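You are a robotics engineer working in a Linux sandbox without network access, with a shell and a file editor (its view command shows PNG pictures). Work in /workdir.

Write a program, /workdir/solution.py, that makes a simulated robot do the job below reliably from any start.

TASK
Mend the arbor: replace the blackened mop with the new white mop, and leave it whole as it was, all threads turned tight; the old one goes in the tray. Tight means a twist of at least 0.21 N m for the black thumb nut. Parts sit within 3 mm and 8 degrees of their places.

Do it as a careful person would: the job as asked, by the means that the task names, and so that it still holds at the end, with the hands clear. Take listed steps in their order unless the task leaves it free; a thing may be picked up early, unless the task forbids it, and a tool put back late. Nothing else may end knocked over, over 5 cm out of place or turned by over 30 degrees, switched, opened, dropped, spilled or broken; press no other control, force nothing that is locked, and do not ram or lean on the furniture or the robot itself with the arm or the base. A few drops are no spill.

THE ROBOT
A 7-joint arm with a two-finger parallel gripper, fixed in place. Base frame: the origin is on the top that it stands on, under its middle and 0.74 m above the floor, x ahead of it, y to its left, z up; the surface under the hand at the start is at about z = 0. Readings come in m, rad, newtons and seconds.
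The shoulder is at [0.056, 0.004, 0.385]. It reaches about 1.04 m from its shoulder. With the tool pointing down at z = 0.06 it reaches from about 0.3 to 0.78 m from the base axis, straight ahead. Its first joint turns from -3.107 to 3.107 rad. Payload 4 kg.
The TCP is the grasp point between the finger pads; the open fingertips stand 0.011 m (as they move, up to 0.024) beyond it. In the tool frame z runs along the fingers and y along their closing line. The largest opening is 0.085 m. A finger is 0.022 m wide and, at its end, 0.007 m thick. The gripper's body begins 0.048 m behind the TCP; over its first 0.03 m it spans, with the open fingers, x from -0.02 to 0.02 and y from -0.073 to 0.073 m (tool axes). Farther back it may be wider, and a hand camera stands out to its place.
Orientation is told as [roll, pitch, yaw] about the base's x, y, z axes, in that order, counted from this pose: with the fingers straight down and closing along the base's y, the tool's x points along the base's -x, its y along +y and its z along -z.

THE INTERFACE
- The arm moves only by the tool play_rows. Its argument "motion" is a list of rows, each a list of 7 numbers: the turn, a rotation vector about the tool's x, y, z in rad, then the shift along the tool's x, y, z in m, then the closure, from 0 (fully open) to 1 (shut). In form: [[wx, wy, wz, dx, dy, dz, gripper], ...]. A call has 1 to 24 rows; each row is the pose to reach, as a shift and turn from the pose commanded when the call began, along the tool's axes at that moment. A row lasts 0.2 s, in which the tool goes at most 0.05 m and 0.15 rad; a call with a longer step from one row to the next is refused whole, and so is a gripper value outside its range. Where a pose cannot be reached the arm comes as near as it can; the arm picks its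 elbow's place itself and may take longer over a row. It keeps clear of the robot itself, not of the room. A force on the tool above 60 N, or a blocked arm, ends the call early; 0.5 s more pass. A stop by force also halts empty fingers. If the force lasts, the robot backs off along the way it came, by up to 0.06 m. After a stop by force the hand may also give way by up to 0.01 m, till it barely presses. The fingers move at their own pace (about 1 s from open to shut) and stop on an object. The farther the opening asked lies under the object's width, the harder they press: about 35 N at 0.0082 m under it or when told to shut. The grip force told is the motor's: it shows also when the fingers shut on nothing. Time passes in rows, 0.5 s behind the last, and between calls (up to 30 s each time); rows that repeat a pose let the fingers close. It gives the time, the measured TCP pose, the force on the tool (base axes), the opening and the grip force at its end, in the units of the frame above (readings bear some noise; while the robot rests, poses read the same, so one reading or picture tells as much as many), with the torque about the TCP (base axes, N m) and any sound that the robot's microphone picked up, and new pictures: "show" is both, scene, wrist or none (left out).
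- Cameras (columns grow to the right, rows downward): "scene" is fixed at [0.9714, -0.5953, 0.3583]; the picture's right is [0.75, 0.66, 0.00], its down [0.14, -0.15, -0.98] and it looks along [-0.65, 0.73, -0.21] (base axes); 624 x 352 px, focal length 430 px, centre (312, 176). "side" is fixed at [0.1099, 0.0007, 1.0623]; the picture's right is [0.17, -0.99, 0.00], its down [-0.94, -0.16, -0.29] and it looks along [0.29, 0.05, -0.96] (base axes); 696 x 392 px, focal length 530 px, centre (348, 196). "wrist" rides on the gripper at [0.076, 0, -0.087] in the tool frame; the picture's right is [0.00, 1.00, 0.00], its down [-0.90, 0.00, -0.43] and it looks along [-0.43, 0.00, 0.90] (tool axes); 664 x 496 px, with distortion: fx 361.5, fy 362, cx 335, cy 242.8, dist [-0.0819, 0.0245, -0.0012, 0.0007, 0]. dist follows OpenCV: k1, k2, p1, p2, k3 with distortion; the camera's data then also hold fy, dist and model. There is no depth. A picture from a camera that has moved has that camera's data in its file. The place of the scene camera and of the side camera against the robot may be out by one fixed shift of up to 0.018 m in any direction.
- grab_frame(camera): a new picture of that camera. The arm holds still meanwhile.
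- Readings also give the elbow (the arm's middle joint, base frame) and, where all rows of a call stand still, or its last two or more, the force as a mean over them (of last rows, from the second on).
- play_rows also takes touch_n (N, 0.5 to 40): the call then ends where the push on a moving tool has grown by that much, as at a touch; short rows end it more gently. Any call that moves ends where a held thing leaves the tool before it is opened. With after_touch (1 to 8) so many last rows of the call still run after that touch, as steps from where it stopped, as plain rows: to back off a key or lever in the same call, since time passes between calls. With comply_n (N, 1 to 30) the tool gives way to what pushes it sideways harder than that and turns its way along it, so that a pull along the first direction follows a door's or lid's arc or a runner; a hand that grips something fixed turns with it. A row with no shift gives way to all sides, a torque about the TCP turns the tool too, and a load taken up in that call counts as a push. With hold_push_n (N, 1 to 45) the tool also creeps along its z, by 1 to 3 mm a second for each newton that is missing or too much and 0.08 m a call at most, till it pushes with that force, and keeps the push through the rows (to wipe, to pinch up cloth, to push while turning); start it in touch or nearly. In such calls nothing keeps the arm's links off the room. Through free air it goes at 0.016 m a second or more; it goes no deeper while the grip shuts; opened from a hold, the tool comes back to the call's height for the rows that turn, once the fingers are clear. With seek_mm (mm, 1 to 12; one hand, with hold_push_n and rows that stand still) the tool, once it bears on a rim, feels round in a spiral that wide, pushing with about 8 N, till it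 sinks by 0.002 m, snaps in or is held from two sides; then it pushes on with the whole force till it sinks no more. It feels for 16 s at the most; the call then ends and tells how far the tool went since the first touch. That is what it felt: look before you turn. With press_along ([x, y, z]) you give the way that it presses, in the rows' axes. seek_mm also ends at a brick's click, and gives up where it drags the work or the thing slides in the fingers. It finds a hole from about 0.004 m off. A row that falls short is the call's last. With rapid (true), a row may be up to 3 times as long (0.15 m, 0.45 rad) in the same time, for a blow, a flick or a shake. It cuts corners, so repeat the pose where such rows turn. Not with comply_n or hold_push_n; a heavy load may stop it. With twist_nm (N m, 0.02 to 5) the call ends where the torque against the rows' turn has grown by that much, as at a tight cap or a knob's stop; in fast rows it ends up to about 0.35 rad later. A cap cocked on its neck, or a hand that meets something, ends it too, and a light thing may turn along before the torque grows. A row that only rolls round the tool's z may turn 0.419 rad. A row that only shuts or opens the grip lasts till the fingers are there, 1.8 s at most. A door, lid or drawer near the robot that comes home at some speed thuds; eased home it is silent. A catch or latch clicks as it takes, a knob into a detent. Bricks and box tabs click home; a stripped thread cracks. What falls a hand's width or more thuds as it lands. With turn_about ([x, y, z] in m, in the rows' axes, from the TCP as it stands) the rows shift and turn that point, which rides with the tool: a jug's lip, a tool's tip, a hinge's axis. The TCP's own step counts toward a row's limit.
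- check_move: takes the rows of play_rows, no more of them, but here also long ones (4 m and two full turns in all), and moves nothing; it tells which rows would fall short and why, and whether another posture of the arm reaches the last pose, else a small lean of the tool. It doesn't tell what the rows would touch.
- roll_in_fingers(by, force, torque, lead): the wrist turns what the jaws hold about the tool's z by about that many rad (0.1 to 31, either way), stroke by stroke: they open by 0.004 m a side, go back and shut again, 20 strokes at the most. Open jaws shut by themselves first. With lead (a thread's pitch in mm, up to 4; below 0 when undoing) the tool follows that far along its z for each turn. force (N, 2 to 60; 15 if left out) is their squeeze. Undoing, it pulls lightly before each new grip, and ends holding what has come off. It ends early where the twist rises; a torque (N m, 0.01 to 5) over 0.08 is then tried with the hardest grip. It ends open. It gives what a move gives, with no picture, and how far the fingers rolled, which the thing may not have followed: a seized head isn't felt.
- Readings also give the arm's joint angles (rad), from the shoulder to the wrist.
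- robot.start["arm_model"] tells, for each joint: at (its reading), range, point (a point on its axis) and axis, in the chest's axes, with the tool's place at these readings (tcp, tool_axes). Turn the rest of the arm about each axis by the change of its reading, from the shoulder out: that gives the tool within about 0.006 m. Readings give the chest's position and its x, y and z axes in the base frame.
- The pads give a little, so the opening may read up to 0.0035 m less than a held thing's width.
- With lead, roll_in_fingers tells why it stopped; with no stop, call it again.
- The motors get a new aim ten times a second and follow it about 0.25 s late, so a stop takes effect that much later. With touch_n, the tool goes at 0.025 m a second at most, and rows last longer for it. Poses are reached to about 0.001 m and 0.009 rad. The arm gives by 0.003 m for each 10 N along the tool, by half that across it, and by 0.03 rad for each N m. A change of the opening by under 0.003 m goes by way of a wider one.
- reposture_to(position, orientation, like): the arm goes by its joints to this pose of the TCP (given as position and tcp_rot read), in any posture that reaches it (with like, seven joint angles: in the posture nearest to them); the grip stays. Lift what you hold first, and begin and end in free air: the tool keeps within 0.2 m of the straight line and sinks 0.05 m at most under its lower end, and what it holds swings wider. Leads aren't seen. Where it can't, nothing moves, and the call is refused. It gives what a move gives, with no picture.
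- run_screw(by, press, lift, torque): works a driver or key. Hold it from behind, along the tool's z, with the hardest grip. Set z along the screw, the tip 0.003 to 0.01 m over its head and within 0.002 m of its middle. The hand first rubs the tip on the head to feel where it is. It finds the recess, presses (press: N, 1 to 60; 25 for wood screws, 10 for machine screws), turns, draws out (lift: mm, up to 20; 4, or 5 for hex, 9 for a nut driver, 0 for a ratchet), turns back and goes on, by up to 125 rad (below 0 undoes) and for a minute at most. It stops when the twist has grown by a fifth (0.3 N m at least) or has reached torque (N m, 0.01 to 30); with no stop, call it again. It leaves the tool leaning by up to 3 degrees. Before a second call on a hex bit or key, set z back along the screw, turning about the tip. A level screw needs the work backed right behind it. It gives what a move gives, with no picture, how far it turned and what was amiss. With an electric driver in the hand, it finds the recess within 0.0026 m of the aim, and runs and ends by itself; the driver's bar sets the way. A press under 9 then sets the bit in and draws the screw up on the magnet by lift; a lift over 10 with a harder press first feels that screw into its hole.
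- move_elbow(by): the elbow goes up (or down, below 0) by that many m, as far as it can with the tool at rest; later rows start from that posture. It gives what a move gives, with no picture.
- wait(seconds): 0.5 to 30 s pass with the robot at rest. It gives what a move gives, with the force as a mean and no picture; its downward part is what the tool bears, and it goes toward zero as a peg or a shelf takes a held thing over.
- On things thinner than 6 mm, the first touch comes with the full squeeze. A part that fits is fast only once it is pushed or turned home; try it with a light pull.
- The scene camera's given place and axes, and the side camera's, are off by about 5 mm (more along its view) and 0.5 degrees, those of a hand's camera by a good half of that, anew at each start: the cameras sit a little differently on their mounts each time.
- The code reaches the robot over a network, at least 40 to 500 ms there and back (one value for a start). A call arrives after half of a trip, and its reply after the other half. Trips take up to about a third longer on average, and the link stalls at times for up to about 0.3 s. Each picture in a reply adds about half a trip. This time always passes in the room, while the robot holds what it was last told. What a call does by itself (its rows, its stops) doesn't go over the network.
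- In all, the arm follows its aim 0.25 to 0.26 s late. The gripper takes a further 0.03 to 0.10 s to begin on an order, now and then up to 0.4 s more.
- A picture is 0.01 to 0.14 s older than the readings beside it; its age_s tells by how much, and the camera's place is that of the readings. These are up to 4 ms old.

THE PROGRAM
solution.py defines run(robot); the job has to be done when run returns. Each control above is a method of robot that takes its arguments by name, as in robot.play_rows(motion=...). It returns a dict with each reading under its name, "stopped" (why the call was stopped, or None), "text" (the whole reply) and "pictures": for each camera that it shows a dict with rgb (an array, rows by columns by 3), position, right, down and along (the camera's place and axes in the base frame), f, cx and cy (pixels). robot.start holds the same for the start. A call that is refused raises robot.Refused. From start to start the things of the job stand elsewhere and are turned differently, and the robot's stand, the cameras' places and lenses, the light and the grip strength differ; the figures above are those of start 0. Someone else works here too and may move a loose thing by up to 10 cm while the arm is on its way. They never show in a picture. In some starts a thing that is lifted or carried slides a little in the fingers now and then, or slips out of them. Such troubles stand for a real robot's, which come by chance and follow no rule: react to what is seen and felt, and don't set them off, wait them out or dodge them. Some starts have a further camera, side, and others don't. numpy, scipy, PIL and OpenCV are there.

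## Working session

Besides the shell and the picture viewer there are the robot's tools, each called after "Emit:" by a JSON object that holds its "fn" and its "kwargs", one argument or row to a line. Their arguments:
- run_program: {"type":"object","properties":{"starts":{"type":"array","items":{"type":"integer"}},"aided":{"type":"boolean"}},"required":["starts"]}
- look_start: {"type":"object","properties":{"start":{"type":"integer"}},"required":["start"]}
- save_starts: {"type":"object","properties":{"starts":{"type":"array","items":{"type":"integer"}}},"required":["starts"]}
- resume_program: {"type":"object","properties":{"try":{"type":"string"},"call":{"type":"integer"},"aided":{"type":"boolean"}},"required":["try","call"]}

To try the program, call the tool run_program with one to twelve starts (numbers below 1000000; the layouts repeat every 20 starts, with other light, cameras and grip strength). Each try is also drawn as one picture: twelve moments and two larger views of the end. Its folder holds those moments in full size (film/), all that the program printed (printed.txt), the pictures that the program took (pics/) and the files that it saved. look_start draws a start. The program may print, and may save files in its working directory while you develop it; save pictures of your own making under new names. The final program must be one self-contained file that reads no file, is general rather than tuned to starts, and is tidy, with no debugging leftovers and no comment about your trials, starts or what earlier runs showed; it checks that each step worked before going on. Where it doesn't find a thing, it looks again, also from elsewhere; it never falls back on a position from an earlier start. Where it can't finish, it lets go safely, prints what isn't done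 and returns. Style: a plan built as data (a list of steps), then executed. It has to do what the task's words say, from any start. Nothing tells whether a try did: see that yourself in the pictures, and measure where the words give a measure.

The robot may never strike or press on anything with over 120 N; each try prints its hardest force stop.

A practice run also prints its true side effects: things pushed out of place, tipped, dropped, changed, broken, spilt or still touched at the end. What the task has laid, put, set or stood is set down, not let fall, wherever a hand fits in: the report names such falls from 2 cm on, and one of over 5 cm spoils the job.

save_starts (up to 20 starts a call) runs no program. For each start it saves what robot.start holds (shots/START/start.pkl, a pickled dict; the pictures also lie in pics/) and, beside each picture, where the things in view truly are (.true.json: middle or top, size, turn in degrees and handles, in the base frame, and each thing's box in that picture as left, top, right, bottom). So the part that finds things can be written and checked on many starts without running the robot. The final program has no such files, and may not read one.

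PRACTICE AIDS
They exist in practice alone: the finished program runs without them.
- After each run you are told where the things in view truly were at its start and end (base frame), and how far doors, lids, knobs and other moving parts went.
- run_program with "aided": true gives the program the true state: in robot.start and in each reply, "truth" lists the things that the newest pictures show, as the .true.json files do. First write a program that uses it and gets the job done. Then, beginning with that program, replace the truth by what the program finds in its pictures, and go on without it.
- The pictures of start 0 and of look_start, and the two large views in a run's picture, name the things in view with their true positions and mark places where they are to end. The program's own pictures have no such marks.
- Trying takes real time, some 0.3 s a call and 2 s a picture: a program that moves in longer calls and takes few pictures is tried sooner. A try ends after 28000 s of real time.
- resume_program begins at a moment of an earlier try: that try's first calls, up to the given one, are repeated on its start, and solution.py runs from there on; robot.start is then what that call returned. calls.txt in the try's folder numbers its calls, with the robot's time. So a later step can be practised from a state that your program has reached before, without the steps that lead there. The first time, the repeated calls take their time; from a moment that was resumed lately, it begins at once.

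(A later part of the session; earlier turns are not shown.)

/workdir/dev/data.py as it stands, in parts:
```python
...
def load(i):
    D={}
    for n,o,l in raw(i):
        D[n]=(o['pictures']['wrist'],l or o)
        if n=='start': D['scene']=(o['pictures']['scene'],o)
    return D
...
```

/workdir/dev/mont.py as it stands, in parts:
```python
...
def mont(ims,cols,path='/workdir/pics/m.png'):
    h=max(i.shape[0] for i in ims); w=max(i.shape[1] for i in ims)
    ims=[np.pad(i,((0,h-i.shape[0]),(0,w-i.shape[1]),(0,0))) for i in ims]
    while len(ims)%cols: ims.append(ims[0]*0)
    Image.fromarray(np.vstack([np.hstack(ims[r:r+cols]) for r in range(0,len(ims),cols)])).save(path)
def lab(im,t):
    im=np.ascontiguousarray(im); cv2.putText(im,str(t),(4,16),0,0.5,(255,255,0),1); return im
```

View /workdir/pics/m.png

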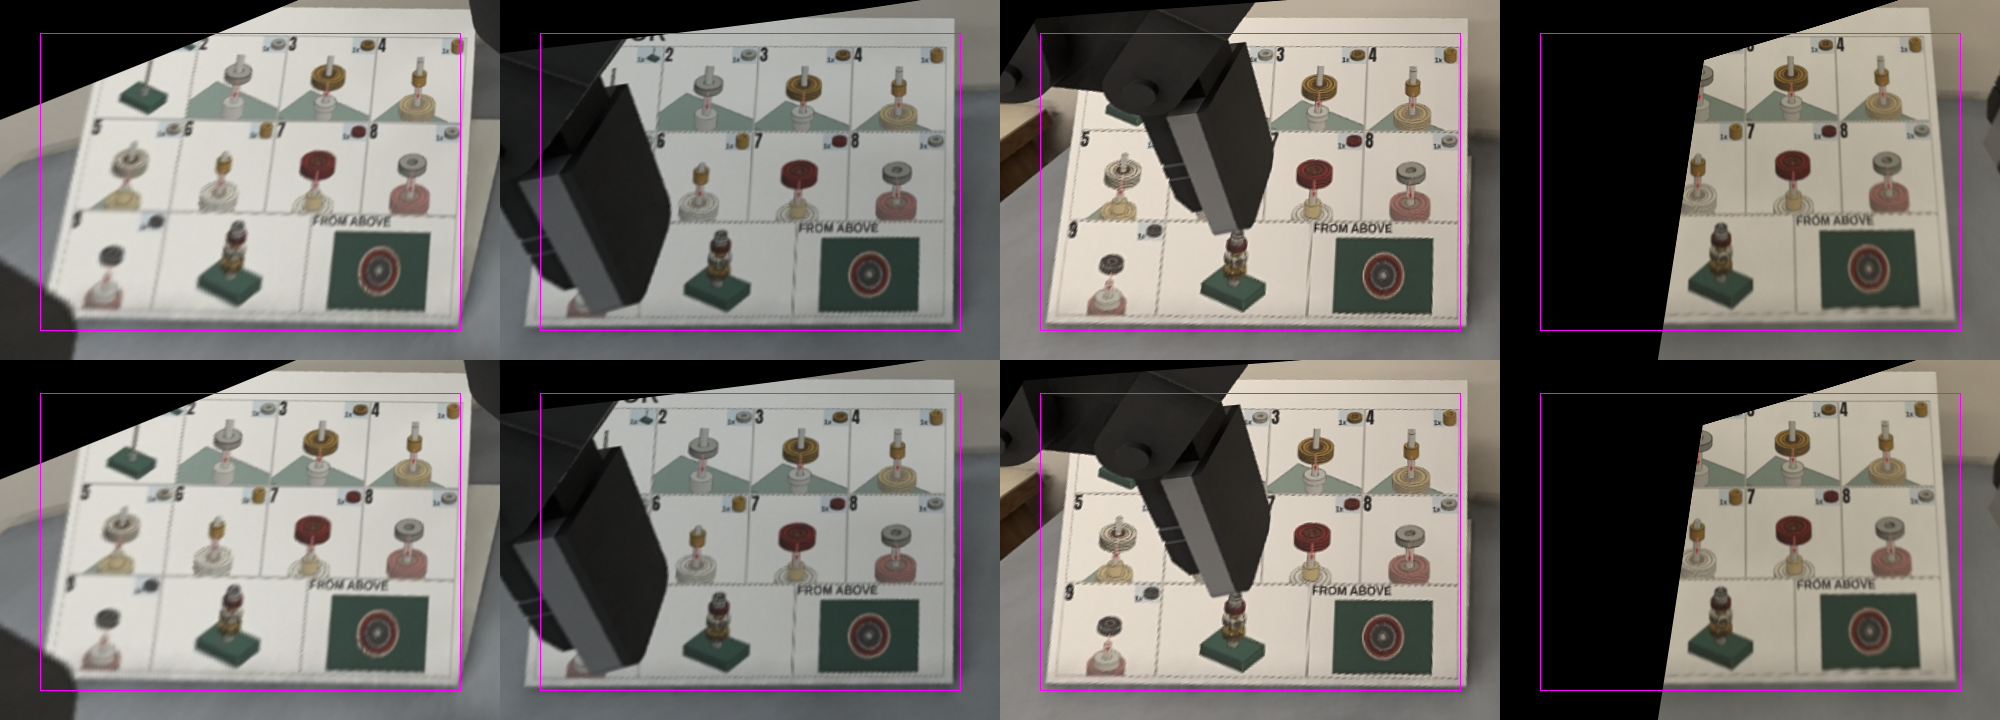

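```bash
cd /workdir && ls -la . dev dev/parts runs && cat dev/base.py && cat dev/parts/*.py && cat dev/data.py dev/mont.py
```

```text
.:
total 40
drwxr-xr-x  7 agent agent 4096 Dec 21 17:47 .
drwxr-xr-x 22 root  root  4096 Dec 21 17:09 ..
drwxr-xr-x  3 agent agent 4096 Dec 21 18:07 dev
drwxr-xr-x  2 agent agent 4096 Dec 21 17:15 pics
drwxr-xr-x 33 agent agent 4096 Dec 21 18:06 runs
drwxr-xr-x 22 agent agent 4096 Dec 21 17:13 shots
-rw-r--r--  1 agent agent 5452 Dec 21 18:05 solution.py
drwxr-xr-x  3 agent agent 4096 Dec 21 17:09 start0

dev:
total 28
drwxr-xr-x 3 agent agent 4096 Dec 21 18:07 .
drwxr-xr-x 7 agent agent 4096 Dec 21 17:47 ..
-rw-r--r-- 1 agent agent 4040 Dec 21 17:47 base.py
-rw-r--r-- 1 agent agent 1068 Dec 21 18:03 data.py
-rw-r--r-- 1 agent agent  502 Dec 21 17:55 mont.py
drwxr-xr-x 2 agent agent 4096 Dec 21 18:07 parts
-rw-r--r-- 1 agent agent 2539 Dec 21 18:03 true.pkl

dev/parts:
total 16
drwxr-xr-x 2 agent agent 4096 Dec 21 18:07 .
drwxr-xr-x 3 agent agent 4096 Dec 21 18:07 ..
-rw-r--r-- 1 agent agent  407 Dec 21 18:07 10_head.py
-rw-r--r-- 1 agent agent 2162 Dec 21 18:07 30_view.py

runs:
total 132
drwxr-xr-x 33 agent agent 4096 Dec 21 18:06 .
drwxr-xr-x  7 agent agent 4096 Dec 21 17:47 ..
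drwxr-xr-x  4 agent agent 4096 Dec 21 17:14 002_start0
drwxr-xr-x  4 agent agent 4096 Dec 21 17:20 003_start0
drwxr-xr-x  4 agent agent 4096 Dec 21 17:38 004_start0
drwxr-xr-x  4 agent agent 4096 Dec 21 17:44 005_start0
drwxr-xr-x  4 agent agent 4096 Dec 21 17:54 006_start0
drwxr-xr-x  4 agent agent 4096 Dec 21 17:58 007_start0
drwxr-xr-x  4 agent agent 4096 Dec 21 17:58 007_start1
drwxr-xr-x  4 agent agent 4096 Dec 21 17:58 007_start19
drwxr-xr-x  4 agent agent 4096 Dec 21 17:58 007_start6
drwxr-xr-x  4 agent agent 4096 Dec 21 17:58 007_start7
drwxr-xr-x  4 agent agent 4096 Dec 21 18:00 008_start20
drwxr-xr-x  4 agent agent 4096 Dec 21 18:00 008_start21
drwxr-xr-x  4 agent agent 4096 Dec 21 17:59 008_start22
drwxr-xr-x  4 agent agent 4096 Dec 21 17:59 008_start23
drwxr-xr-x  4 agent agent 4096 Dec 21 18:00 008_start24
drwxr-xr-x  4 agent agent 4096 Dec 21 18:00 008_start25
drwxr-xr-x  4 agent agent 4096 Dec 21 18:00 008_start26
drwxr-xr-x  4 agent agent 4096 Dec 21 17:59 008_start27
drwxr-xr-x  4 agent agent 4096 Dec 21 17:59 008_start28
drwxr-xr-x  4 agent agent 4096 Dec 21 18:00 008_start29
drwxr-xr-x  4 agent agent 4096 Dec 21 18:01 009_start30
drwxr-xr-x  4 agent agent 4096 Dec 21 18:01 009_start31
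drwxr-xr-x  4 agent agent 4096 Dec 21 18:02 009_start32
drwxr-xr-x  4 agent agent 4096 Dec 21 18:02 009_start33
drwxr-xr-x  4 agent agent 4096 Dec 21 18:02 009_start34
drwxr-xr-x  4 agent agent 4096 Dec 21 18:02 009_start35
drwxr-xr-x  4 agent agent 4096 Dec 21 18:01 009_start36
drwxr-xr-x  4 agent agent 4096 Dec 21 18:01 009_start37
drwxr-xr-x  4 agent agent 4096 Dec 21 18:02 009_start38
drwxr-xr-x  4 agent agent 4096 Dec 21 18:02 009_start39
drwxr-xr-x  4 agent agent 4096 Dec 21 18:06 010_start18
import numpy as np, pickle, time
from scipy.spatial.transform import Rotation as Rot
R0=np.diag([-1.,1.,-1.])
def rot(rpy): return Rot.from_euler('xyz',rpy).as_matrix()@R0
def rpy(R): return Rot.from_matrix(R@R0).as_euler('xyz')
def G(w): return float(np.clip((0.0852-w)/0.0855,0,1))
class A:
    def __init__(s,robot,g=0.0):
        s.r=robot; s.last=robot.start; s.g=g; s.log=[]
        if 'position' not in s.last: s.last=robot.wait(seconds=0.5)
        s.sync(); s.yaw=s.last['tcp_rot'][2]; s.lean=s.last['tcp_rot'][1]
    def sync(s): s.cp=s.p; s.cR=s.R
    @property
    def p(s): return np.array(s.last['position'])
    @property
    def R(s): return rot(s.last['tcp_rot'])
    @property
    def q(s): return np.array(s.last['joint angles'])
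    def rec(s,tag,o,v=True):
        s.last=o
        if v: print(tag,o['time'],o['position'],'e',np.round((s.p-s.cp)*1e3,1),'q7 %.1f'%o['joint angles'][6],'ez %.2f'%o['elbow'][2],'F',o.get('mean force',o['wrist_force']),'Mz',o['moment'][2],'w',o['width'],(o['stopped'] or '')[:60],[l for l in o['text'].split(chr(10)) if 'sound' in l or 'hear' in l] or '')
        return o
    def rows(s,tag,poses,**kw):
        rows=[]
        for p,R in poses:
            rows.append([float(x) for x in list(Rot.from_matrix(s.cR.T@R).as_rotvec())+list(s.cR.T@(p-s.cp))+[s.g]])
        o=s.r.play_rows(motion=rows,**kw)
        s.last=o
        if o['stopped']:
            d=poses[-1][0]-s.cp; n=np.linalg.norm(d)
            if n>1e-6: s.cp=s.cp+d/n*((s.p-s.cp)@d/n)
            w=Rot.from_matrix(s.cR.T@poses[-1][1]).as_rotvec()
            if np.linalg.norm(w)>0.01: s.cR=s.R
        else: s.cp,s.cR=poses[-1]
        if 'hold_push_n' in kw or 'comply_n' in kw: s.sync()
        return s.rec(tag,o)
    def move(s,p,R=None,g=None,step=0.04,astep=0.12,hold=0,**kw):
        if g is not None: s.g=g
        R=s.cR if R is None else R
        p=np.array(p,float)
        while True:
            d=p-s.cp; w=Rot.from_matrix(s.cR.T@R).as_rotvec()
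            n=max(1,int(np.ceil(max(np.linalg.norm(d)/step,np.linalg.norm(w)/astep))))
            poses=[(s.cp+d*k/n,s.cR@Rot.from_rotvec(w*k/n).as_matrix()) for k in range(1,n+1)]
            poses+=[poses[-1]]*hold
            o=s.rows('move',poses[:24],**kw)
            if n<=24 or o['stopped']: return o
    def go(s,p,yaw=None,lean=None,g=None,step=0.045,hold=0,**kw):
        if g is not None: s.g=g
        yaw=s.yaw if yaw is None else yaw; lean=s.lean if lean is None else lean
        a=np.r_[s.cp,s.yaw,s.lean]; b=np.r_[p,yaw,lean]
        n=max(1,int(np.ceil(max(np.linalg.norm((b-a)[:3])/step,np.linalg.norm((b-a)[3:])/0.14))))
        L=[a+(b-a)*k/n for k in range(1,n+1)]+[b]*hold
        for i in range(0,len(L),21):
            cR=s.cR
            o=s.rows('go',[(x[:3],rot([0,x[4],x[3]])) for x in L[i:i+21]],**kw)
            if o['stopped']: break
        s.yaw,s.lean=yaw,lean
        return o
    def roll(s,ang,lead=0.0,astep=0.4,**kw):
        n=int(np.ceil(abs(ang)/astep))
        rows=[[0,0,ang*k/n,0,0,lead*ang*k/n/(2*np.pi),s.g] for k in range(1,n+1)]
        y0=s.R
        o=s.r.play_rows(motion=rows,**kw); s.last=o
        if o['stopped']:
            w=Rot.from_matrix(s.cR.T@s.R).as_rotvec()[2]
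            ang=w+2*np.pi*np.round((ang/2-w)/(2*np.pi))
        s.cp=s.cp+s.cR[:,2]*lead*ang/(2*np.pi); s.cR=s.cR@Rot.from_rotvec([0,0,ang]).as_matrix()
        s.yaw-=ang
        return s.rec('roll%.2f'%ang,o)
    def grip(s,g,**kw):
        s.g=g
        return s.rec('grip',s.r.play_rows(motion=[[0,0,0,0,0,0,g]],**kw))
    def wait(s,t=0.5): return s.rec('wait',s.r.wait(seconds=t))
    def pic(s,name,cam='wrist'):
        o=s.r.grab_frame(camera=cam)
        s.log.append((name,o,{k:v for k,v in s.last.items() if k!='pictures'}))
        pickle.dump(s.log,open('log.pkl','wb'))
        return o
    def tr(s,name,*names):
        print('   ',name,[(t['name'],t['centre'],t['yaw'],t['tilt']) for t in s.pic(name)['truth'] if t['name'] in names])
def truth(o,name):
    return [t for t in o['truth'] if t['name']==name]
"""Mend the arbor: swap the blackened mop for the white one and close the stack again.

Everything is found with the wrist camera. Lengths are in metres and angles in radians,
in the base frame unless a name says otherwise.
"""
from collections import namedtuple

import cv2
import numpy as np
from scipy import ndimage, optimize
from scipy.spatial.transform import Rotation

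UP = np.array([0.0, 0.0, 1.0])


# ---------------------------------------------------------------- pictures

class View:
    """A wrist picture with the camera's pose, corrected by the mount's calibration."""

    def __init__(self, picture, width, mount=np.zeros(6)):
        self.picture, self.width = picture, width
        given = np.column_stack([picture[k] for k in ("right", "down", "along")])
        given = Rotation.from_matrix(given).as_matrix()
        self.axes = given @ Rotation.from_rotvec(mount[3:]).as_matrix()
        self.eye = picture["position"] + given @ mount[:3]
        self.tool = given @ CAMERA_AXES.T
        self.tcp = picture["position"] - self.tool @ CAMERA_PLACE
        self.focal = np.array([picture["f"], picture.get("fy", picture["f"])])
        self.centre = np.array([picture["cx"], picture["cy"]])
        self.dist = np.array(picture.get("dist", np.zeros(5)), float)

    def pixels(self, points):
        """Where base points (..., 3) show in the picture."""
        d = (points - self.eye) @ self.axes
        x, y = np.moveaxis(np.clip(d[..., :2] / np.maximum(d[..., 2:], 1e-3), -1.6, 1.6), -1, 0)
        k1, k2, p1, p2, k3 = self.dist
        rr = x * x + y * y
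        gain = 1 + rr * (k1 + rr * (k2 + rr * k3))
        bent = np.stack([x * gain + 2 * p1 * x * y + p2 * (rr + 2 * x * x),
                         y * gain + 2 * p2 * x * y + p1 * (rr + 2 * y * y)], -1)
        return bent * self.focal + self.centre

    def points(self, pixels, z):
        """Where the rays through these pixels meet the level plane at height z."""
        flat = ((np.array(pixels, float) - self.centre) / self.focal).reshape(-1, 1, 2)
        flat = cv2.undistortPoints(flat, np.eye(3), self.dist).reshape(-1, 2)
        rays = np.column_stack([flat, np.ones(len(flat))]) @ self.axes.T
        return self.eye + rays * ((z - self.eye[2]) / np.minimum(rays[:, 2:], -1e-3))

    def sample(self, image, points, outside=0.0):
        """The values of an image of this view at a grid (rows, columns, 3) of base points."""
        at = self.pixels(points).astype(np.float32)
        return cv2.remap(image, at, None, cv2.INTER_LINEAR, borderValue=(outside,) * 3)
import pickle,glob,numpy as np
LEAF={0:(.214,.374,0),1:(.776,-.152,161),2:(.282,.256,-15),3:(.646,.367,-128),4:(.264,.55,2),5:(.36,.265,10),6:(.385,.231,0),8:(.495,.124,-43),9:(.319,.549,5),10:(.156,.341,9),11:(.813,.111,-136),13:(.811,.238,-139),14:(.262,.304,-4),15:(.299,.394,13),16:(.266,.375,11),17:(.151,.328,1),18:(-.01,.492,40),19:(.807,-.295,-175)}
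def raw(i): return pickle.load(open(glob.glob('/workdir/runs/00[89]_start%d/log.pkl'%(20+i))[0],'rb'))
def load(i):
    D={}
    for n,o,l in raw(i):
        D[n]=(o['pictures']['wrist'],l or o)
        if n=='start': D['scene']=(o['pictures']['scene'],o)
    return D
def true(i):
    T={}
    for n,o,l in raw(i):
        for t in o['truth']:
            k={'arbor block':'arbor','white mop':'white','scrap':'tray','arbor leaflet':'leaflet'}.get(t['name'])
            if k: T[k]=tuple(t.get('centre',t.get('top'))[:2])+(t['yaw'],)
    if 'leaflet' not in T and i in LEAF: T['leaflet']=LEAF[i]
    return T
TRUE=pickle.load(open('/workdir/dev/true.pkl','rb')) if glob.glob('/workdir/dev/true.pkl') else None
import pickle,numpy as np,cv2,sys
from PIL import Image
def mont(ims,cols,path='/workdir/pics/m.png'):
    h=max(i.shape[0] for i in ims); w=max(i.shape[1] for i in ims)
    ims=[np.pad(i,((0,h-i.shape[0]),(0,w-i.shape[1]),(0,0))) for i in ims]
    while len(ims)%cols: ims.append(ims[0]*0)
    Image.fromarray(np.vstack([np.hstack(ims[r:r+cols]) for r in range(0,len(ims),cols)])).save(path)
def lab(im,t):
    im=np.ascontiguousarray(im); cv2.putText(im,str(t),(4,16),0,0.5,(255,255,0),1); return im
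```

```bash
cd /workdir && cat solution.py && nproc && free -g && python -c "import cv2,scipy,numpy;print(cv2.__version__,scipy.__version__,numpy.__version__)"
```

```text
import numpy as np, pickle, time
from scipy.spatial.transform import Rotation as Rot
R0=np.diag([-1.,1.,-1.])
def rot(rpy): return Rot.from_euler('xyz',rpy).as_matrix()@R0
def rpy(R): return Rot.from_matrix(R@R0).as_euler('xyz')
def G(w): return float(np.clip((0.0852-w)/0.0855,0,1))
class A:
    def __init__(s,robot,g=0.0):
        s.r=robot; s.last=robot.start; s.g=g; s.log=[]
        if 'position' not in s.last: s.last=robot.wait(seconds=0.5)
        s.sync(); s.yaw=s.last['tcp_rot'][2]; s.lean=s.last['tcp_rot'][1]
    def sync(s): s.cp=s.p; s.cR=s.R
    @property
    def p(s): return np.array(s.last['position'])
    @property
    def R(s): return rot(s.last['tcp_rot'])
    @property
    def q(s): return np.array(s.last['joint angles'])
    def rec(s,tag,o,v=True):
        s.last=o
        if v: print(tag,o['time'],o['position'],'e',np.round((s.p-s.cp)*1e3,1),'q7 %.1f'%o['joint angles'][6],'ez %.2f'%o['elbow'][2],'F',o.get('mean force',o['wrist_force']),'Mz',o['moment'][2],'w',o['width'],(o['stopped'] or '')[:60],[l for l in o['text'].split(chr(10)) if 'sound' in l or 'hear' in l] or '')
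        return o
    def rows(s,tag,poses,**kw):
        rows=[]
        for p,R in poses:
            rows.append([float(x) for x in list(Rot.from_matrix(s.cR.T@R).as_rotvec())+list(s.cR.T@(p-s.cp))+[s.g]])
        o=s.r.play_rows(motion=rows,**kw)
        s.last=o
        if o['stopped']:
            d=poses[-1][0]-s.cp; n=np.linalg.norm(d)
            if n>1e-6: s.cp=s.cp+d/n*((s.p-s.cp)@d/n)
            w=Rot.from_matrix(s.cR.T@poses[-1][1]).as_rotvec()
            if np.linalg.norm(w)>0.01: s.cR=s.R
        else: s.cp,s.cR=poses[-1]
        if 'hold_push_n' in kw or 'comply_n' in kw: s.sync()
        return s.rec(tag,o)
    def move(s,p,R=None,g=None,step=0.04,astep=0.12,hold=0,**kw):
        if g is not None: s.g=g
        R=s.cR if R is None else R
        p=np.array(p,float)
        while True:
            d=p-s.cp; w=Rot.from_matrix(s.cR.T@R).as_rotvec()
            n=max(1,int(np.ceil(max(np.linalg.norm(d)/step,np.linalg.norm(w)/astep))))
            poses=[(s.cp+d*k/n,s.cR@Rot.from_rotvec(w*k/n).as_matrix()) for k in range(1,n+1)]
            poses+=[poses[-1]]*hold
            o=s.rows('move',poses[:24],**kw)
            if n<=24 or o['stopped']: return o
    def go(s,p,yaw=None,lean=None,g=None,step=0.045,hold=0,**kw):
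        if g is not None: s.g=g
        yaw=s.yaw if yaw is None else yaw; lean=s.lean if lean is None else lean
        a=np.r_[s.cp,s.yaw,s.lean]; b=np.r_[p,yaw,lean]
        n=max(1,int(np.ceil(max(np.linalg.norm((b-a)[:3])/step,np.linalg.norm((b-a)[3:])/0.14))))
        L=[a+(b-a)*k/n for k in range(1,n+1)]+[b]*hold
        for i in range(0,len(L),21):
            cR=s.cR
            o=s.rows('go',[(x[:3],rot([0,x[4],x[3]])) for x in L[i:i+21]],**kw)
            if o['stopped']: break
        s.yaw,s.lean=yaw,lean
        return o
    def roll(s,ang,lead=0.0,astep=0.4,**kw):
        n=int(np.ceil(abs(ang)/astep))
        rows=[[0,0,ang*k/n,0,0,lead*ang*k/n/(2*np.pi),s.g] for k in range(1,n+1)]
        y0=s.R
        o=s.r.play_rows(motion=rows,**kw); s.last=o
        if o['stopped']:
            w=Rot.from_matrix(s.cR.T@s.R).as_rotvec()[2]
            ang=w+2*np.pi*np.round((ang/2-w)/(2*np.pi))
        s.cp=s.cp+s.cR[:,2]*lead*ang/(2*np.pi); s.cR=s.cR@Rot.from_rotvec([0,0,ang]).as_matrix()
        s.yaw-=ang
        return s.rec('roll%.2f'%ang,o)
    def grip(s,g,**kw):
        s.g=g
        return s.rec('grip',s.r.play_rows(motion=[[0,0,0,0,0,0,g]],**kw))
    def wait(s,t=0.5): return s.rec('wait',s.r.wait(seconds=t))
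    def pic(s,name,cam='wrist'):
        o=s.r.grab_frame(camera=cam)
        s.log.append((name,o,{k:v for k,v in s.last.items() if k!='pictures'}))
        pickle.dump(s.log,open('log.pkl','wb'))
        return o
    def tr(s,name,*names):
        print('   ',name,[(t['name'],t['centre'],t['yaw'],t['tilt']) for t in s.pic(name)['truth'] if t['name'] in names])
def truth(o,name):
    return [t for t in o['truth'] if t['name']==name]
def run(robot):
    a=A(robot)
    a.rec=lambda tag,o,v=True: A.rec(a,tag,o,False)
    def rep(p,az):
        yaw=az+np.pi
        o=robot.reposture_to(position=p.tolist(),orientation=[0,0,float((yaw+np.pi)%(2*np.pi)-np.pi)],like=[float(az),0.6,0,1.1,0,1.4,0])
        a.cp=p; a.yaw=yaw; a.lean=0; a.cR=rot([0,0,yaw]); a.rec('rep',o)
    def chk(poses):
        rows=[[float(x) for x in list(Rot.from_matrix(a.cR.T@rot([0,l,y])).as_rotvec())+list(a.cR.T@(np.array(p)-a.cp))+[0]] for p,y,l in poses]
        return robot.check_move(motion=rows)
    az=0.9; u=np.array([np.cos(az),np.sin(az),0]); Z=lambda z:np.array([0,0,z]); L=0.6
    rep(0.45*u+Z(0.35),az)
    o=chk([(0.45*u+Z(0.2),az+np.pi,0)]); print(o)
    o=chk([(0.45*u+Z(0.2),az+np.pi,0),(0.9*u+Z(0.2),az+np.pi,0)]); print(o)
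    for r,z in ((0.32,0.03),(0.42,0.11),(0.48,0.11),(0.55,0.11),(0.68,0.11),(0.86,0.03)):
        s=''
        for rel in (0,0.3,0.6,0.9,1.2,1.5,1.8,2.1):
            y=az+np.pi+rel
            o=chk([(min(r,0.6)*u+Z(0.25),y,0),(r*u+Z(0.21),y,L),(r*u+Z(z),y,L)])
            s+=' | %.1f %s'%(rel,o['text'][:60].replace('\n',' '))
        print(r,s)
    c=np.array(truth(robot.start,'arbor block')[0]['centre'])*[1,1,0]
    a.go(c+Z(0.35),np.pi); a.go(c+Z(0.25)); a.pic('hand','scene')
    a.go(c+Z(0.25),np.pi/2); a.pic('hand','scene')
    a.go(c+Z(0.135),hold=2); A.rec(a,'palm',a.go(c+Z(0.105),touch_n=3))
    a.go(c+Z(0.25))
2
               total        used        free      shared  buff/cache   available
Mem:               3           0           3           0           0           3
Swap:              0           0           0
4.12.0 1.16.1 2.3.5
```

```bash
cd /workdir && python -c "
import sys;sys.path.insert(0,'dev')
import pickle,numpy as np
from mont import *
L=pickle.load(open('runs/010_start18/log.pkl','rb'))
ims=[o['pictures']['scene']['rgb'] for n,o,l in L]
L=pickle.load(open('runs/006_start0/log.pkl','rb'))
print([n for n,o,l in L])
mont(ims,2)
"
```

```text
['above black thumb nut', 'carry black thumb nut', 'put black thumb nut', 'look black thumb nut', 'stack steel flange', 'at steel flange', 'held steel flange', 'above steel flange', 'carry steel flange', 'put steel flange', 'look steel flange', 'stack red felt mop', 'at red felt mop', 'held red felt mop', 'above red felt mop', 'carry red felt mop', 'put red felt mop', 'look red felt mop', 'stack brass spacer', 'at brass spacer', 'held brass spacer', 'above brass spacer', 'carry brass spacer', 'put brass spacer', 'look brass spacer', 'stack black', 'stack black lean', 'at black', 's', 'held black', 'above black',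 'carry black', 'put black', 'look black', 'white high', 'white low', 'at white', 'held white', 'carry white', 'above white']
```

View /workdir/pics/m.png

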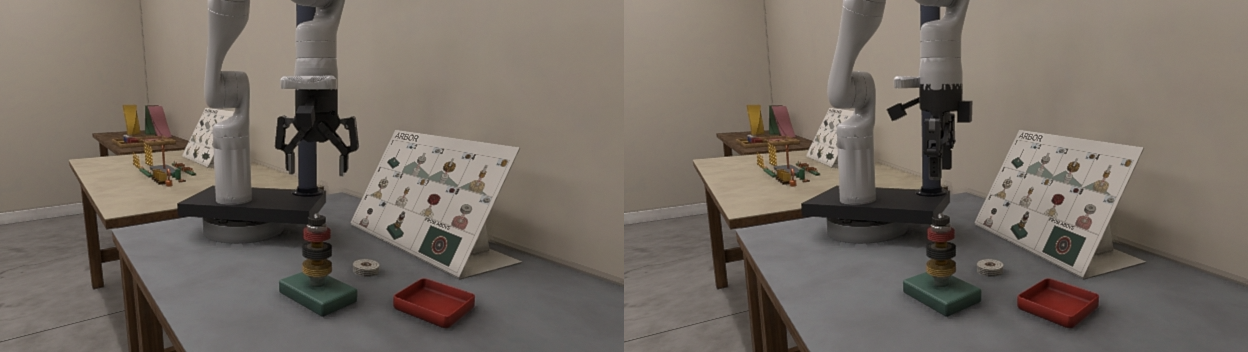

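```bash
cd /workdir && tail -25 runs/006_start0/calls.txt | cut -c1-200; tail -30 runs/006_start0/printed.txt | cut -c1-220; python -c "
import sys;sys.path.insert(0,'dev')
import pickle,numpy as np
from mont import *
L=pickle.load(open('runs/006_start0/log.pkl','rb'))
D={n:(o,l) for n,o,l in L}
names=['above black thumb nut','stack steel flange','above steel flange','above red felt mop','above brass spacer','stack black','carry white','above white','held white']
mont([lab(D[n][0]['pictures']['wrist']['rgb'].copy(),n+' '+str(D[n][1]['position'])) for n in names],3)
"
```

```text
127 180.3 s grab_frame
128 182.1 s play_rows
129 182.1 s grab_frame
130 184.4 s play_rows
131 184.4 s grab_frame
132 186.9 s play_rows
133 186.9 s grab_frame
134 188.4 s play_rows
135 189.7 s play_rows
136 190.7 s play_rows
137 190.7 s grab_frame
138 193.1 s play_rows
139 193.2 s grab_frame
140 197.0 s play_rows
141 197.0 s grab_frame
142 198.3 s play_rows
143 198.3 s grab_frame
144 199.4 s play_rows
145 199.4 s grab_frame
146 201.1 s play_rows
147 201.2 s grab_frame
148 202.6 s play_rows
149 202.6 s grab_frame
150 204.0 s play_rows
151 204.1 s grab_frame
go 166.6 [0.5032, 0.2731, 0.032] e [ 3.2  3.1 -1. ] q7 0.1 ez 0.58 F [-0.1, 0.0, -1.1] Mz -0.01 w 0.0207  
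go 167.9 [0.5032, 0.2728, 0.0242] e [3.2 2.8 0. ] q7 0.1 ez 0.57 F [0.1, -0.3, 0.3] Mz 0.02 w 0.0207 stopped in row 1: the force on the tool changed by as much a 
grip 169.0 [0.5032, 0.2729, 0.0241] e [ 3.2  2.9 -0.1] q7 0.1 ez 0.57 F [0.33, 0.16, -0.06] Mz 0.01 w 0.0419  
go 170.1 [0.5015, 0.2712, 0.069] e [ 1.5  1.2 -1. ] q7 0.1 ez 0.60 F [1.1, 0.1, 0.5] Mz -0.01 w 0.0419  
    look brass spacer [('brass spacer', [0.392, 0.18, 0.078], 31.0, 0), ('brass spacer', [0.502, 0.273, 0.009], 35.0, 0)]
go 171.8 [0.5, 0.2684, 0.2088] e [ 0.  -1.6 -1.2] q7 -0.0 ez 0.67 F [0.6, -0.5, 0.7] Mz 0.0 w 0.0419  
== black
go 173.3 [0.3941, 0.1779, 0.2057] e [ 2.1 -1.6 -4.3] q7 0.2 ez 0.74 F [-0.3, -0.2, -0.3] Mz 0.0 w 0.0852  
go 177.2 [0.3923, 0.1754, 0.203] e [ 1.2 -1.2 -3.3] q7 2.7 ez 0.75 F [-0.1, 0.1, -0.1] Mz -0.03 w 0.0852  
[-2.923, -0.492, -2.773, 2.389, -1.447, 0.775, 2.684] [0.2515, 0.0607, 0.7532]
go 178.4 [0.3933, 0.1766, 0.1393] e [ 2.2 -0.  -2. ] q7 3.0 ez 0.69 F [-0.1, -0.1, 0.4] Mz 0.05 w 0.0722  
go 180.1 [0.3928, 0.1753, 0.1103] e [ 1.7 -1.3 -1. ] q7 3.1 ez 0.64 F [-0.8, 0.3, -0.2] Mz 0.01 w 0.0722  
grip 182.1 [0.3912, 0.1759, 0.1109] e [ 0.1 -0.7 -0.4] q7 3.1 ez 0.64 F [-2.67, 0.42, 2.36] Mz 0.01 w 0.0543  
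go 184.4 [0.3913, 0.1757, 0.1998] e [ 0.2 -0.9 -2.5] q7 2.7 ez 0.72 F [0.3, 0.7, -1.2] Mz -0.02 w 0.0543  
    above black [('blackened mop', [0.392, 0.179, 0.184], 28.0, 2)]
go 186.9 [0.6068, 0.0246, 0.2013] e [ 1.8 -0.4 -1. ] q7 1.7 ez 0.69 F [-0.7, -1.2, 0.4] Mz 0.01 w 0.0543  
go 188.4 [0.6032, 0.0212, 0.0374] e [-1.8 -3.8  1.1] q7 2.0 ez 0.51 F [-0.2, 0.3, 0.1] Mz 0.03 w 0.0543  
go 189.7 [0.6043, 0.0218, 0.0283] e [-0.7 -3.2  0. ] q7 2.0 ez 0.50 F [-0.1, -0.4, 1.7] Mz 0.04 w 0.0543 stopped in row 1: the force on the tool changed by as much a 
grip 190.7 [0.6042, 0.0218, 0.0281] e [-0.8 -3.2 -0.2] q7 2.0 ez 0.50 F [-0.11, 0.05, 0.54] Mz 0.0 w 0.0666  
go 193.1 [0.6041, 0.0224, 0.2145] e [-0.9 -2.6 -1.8] q7 1.7 ez 0.70 F [0.6, 0.5, -0.4] Mz 0.01 w 0.0666  
    look black [('blackened mop', [0.607, 0.022, 0.012], -45.0, 0)]
go 197.0 [0.4225, 0.0497, 0.2134] e [ 1.5 -0.3 -2.9] q7 2.9 ez 0.69 F [-0.3, -1.0, 0.3] Mz 0.02 w 0.0753  
[-2.944, -0.738, -2.258, 2.033, -1.054, 1.365, 2.883] [0.3388, 0.0696, 0.6897]
go 198.3 [0.4245, 0.053, 0.1091] e [ 3.5  3.  42.8] q7 3.1 ez 0.63 F [0.4, 0.7, 0.4] Mz -0.05 w 0.0753  
go 199.4 [0.4264, 0.0521, 0.0967] e [ 5.4  2.1 72.4] q7 3.1 ez 0.61 F [0.2, 0.8, 0.0] Mz 0.03 w 0.0753  
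grip 201.1 [0.4258, 0.053, 0.0967] e [ 4.8  3.  72.4] q7 3.1 ez 0.61 F [-0.02, -0.14, 0.15] Mz -0.04 w 0.0  
go 202.6 [0.4284, 0.0544, 0.2766] e [ 7.4  4.4 74.3] q7 2.7 ez 0.73 F [-0.5, -0.1, -0.4] Mz 0.0 w 0.0  
    carry white [('white mop', [0.421, 0.053, 0.008], 167.0, 0)]
go 204.0 [0.3975, 0.1764, 0.2679] e [ 6.4 -0.2 69.6] q7 2.3 ez 0.76 F [-0.2, 0.1, 0.6] Mz 0.02 w 0.0  
    above white [('arbor block', [0.392, 0.179, 0.083], 30.0, 0), ('white mop', [0.421, 0.053, 0.008], 167.0, 0)]
```

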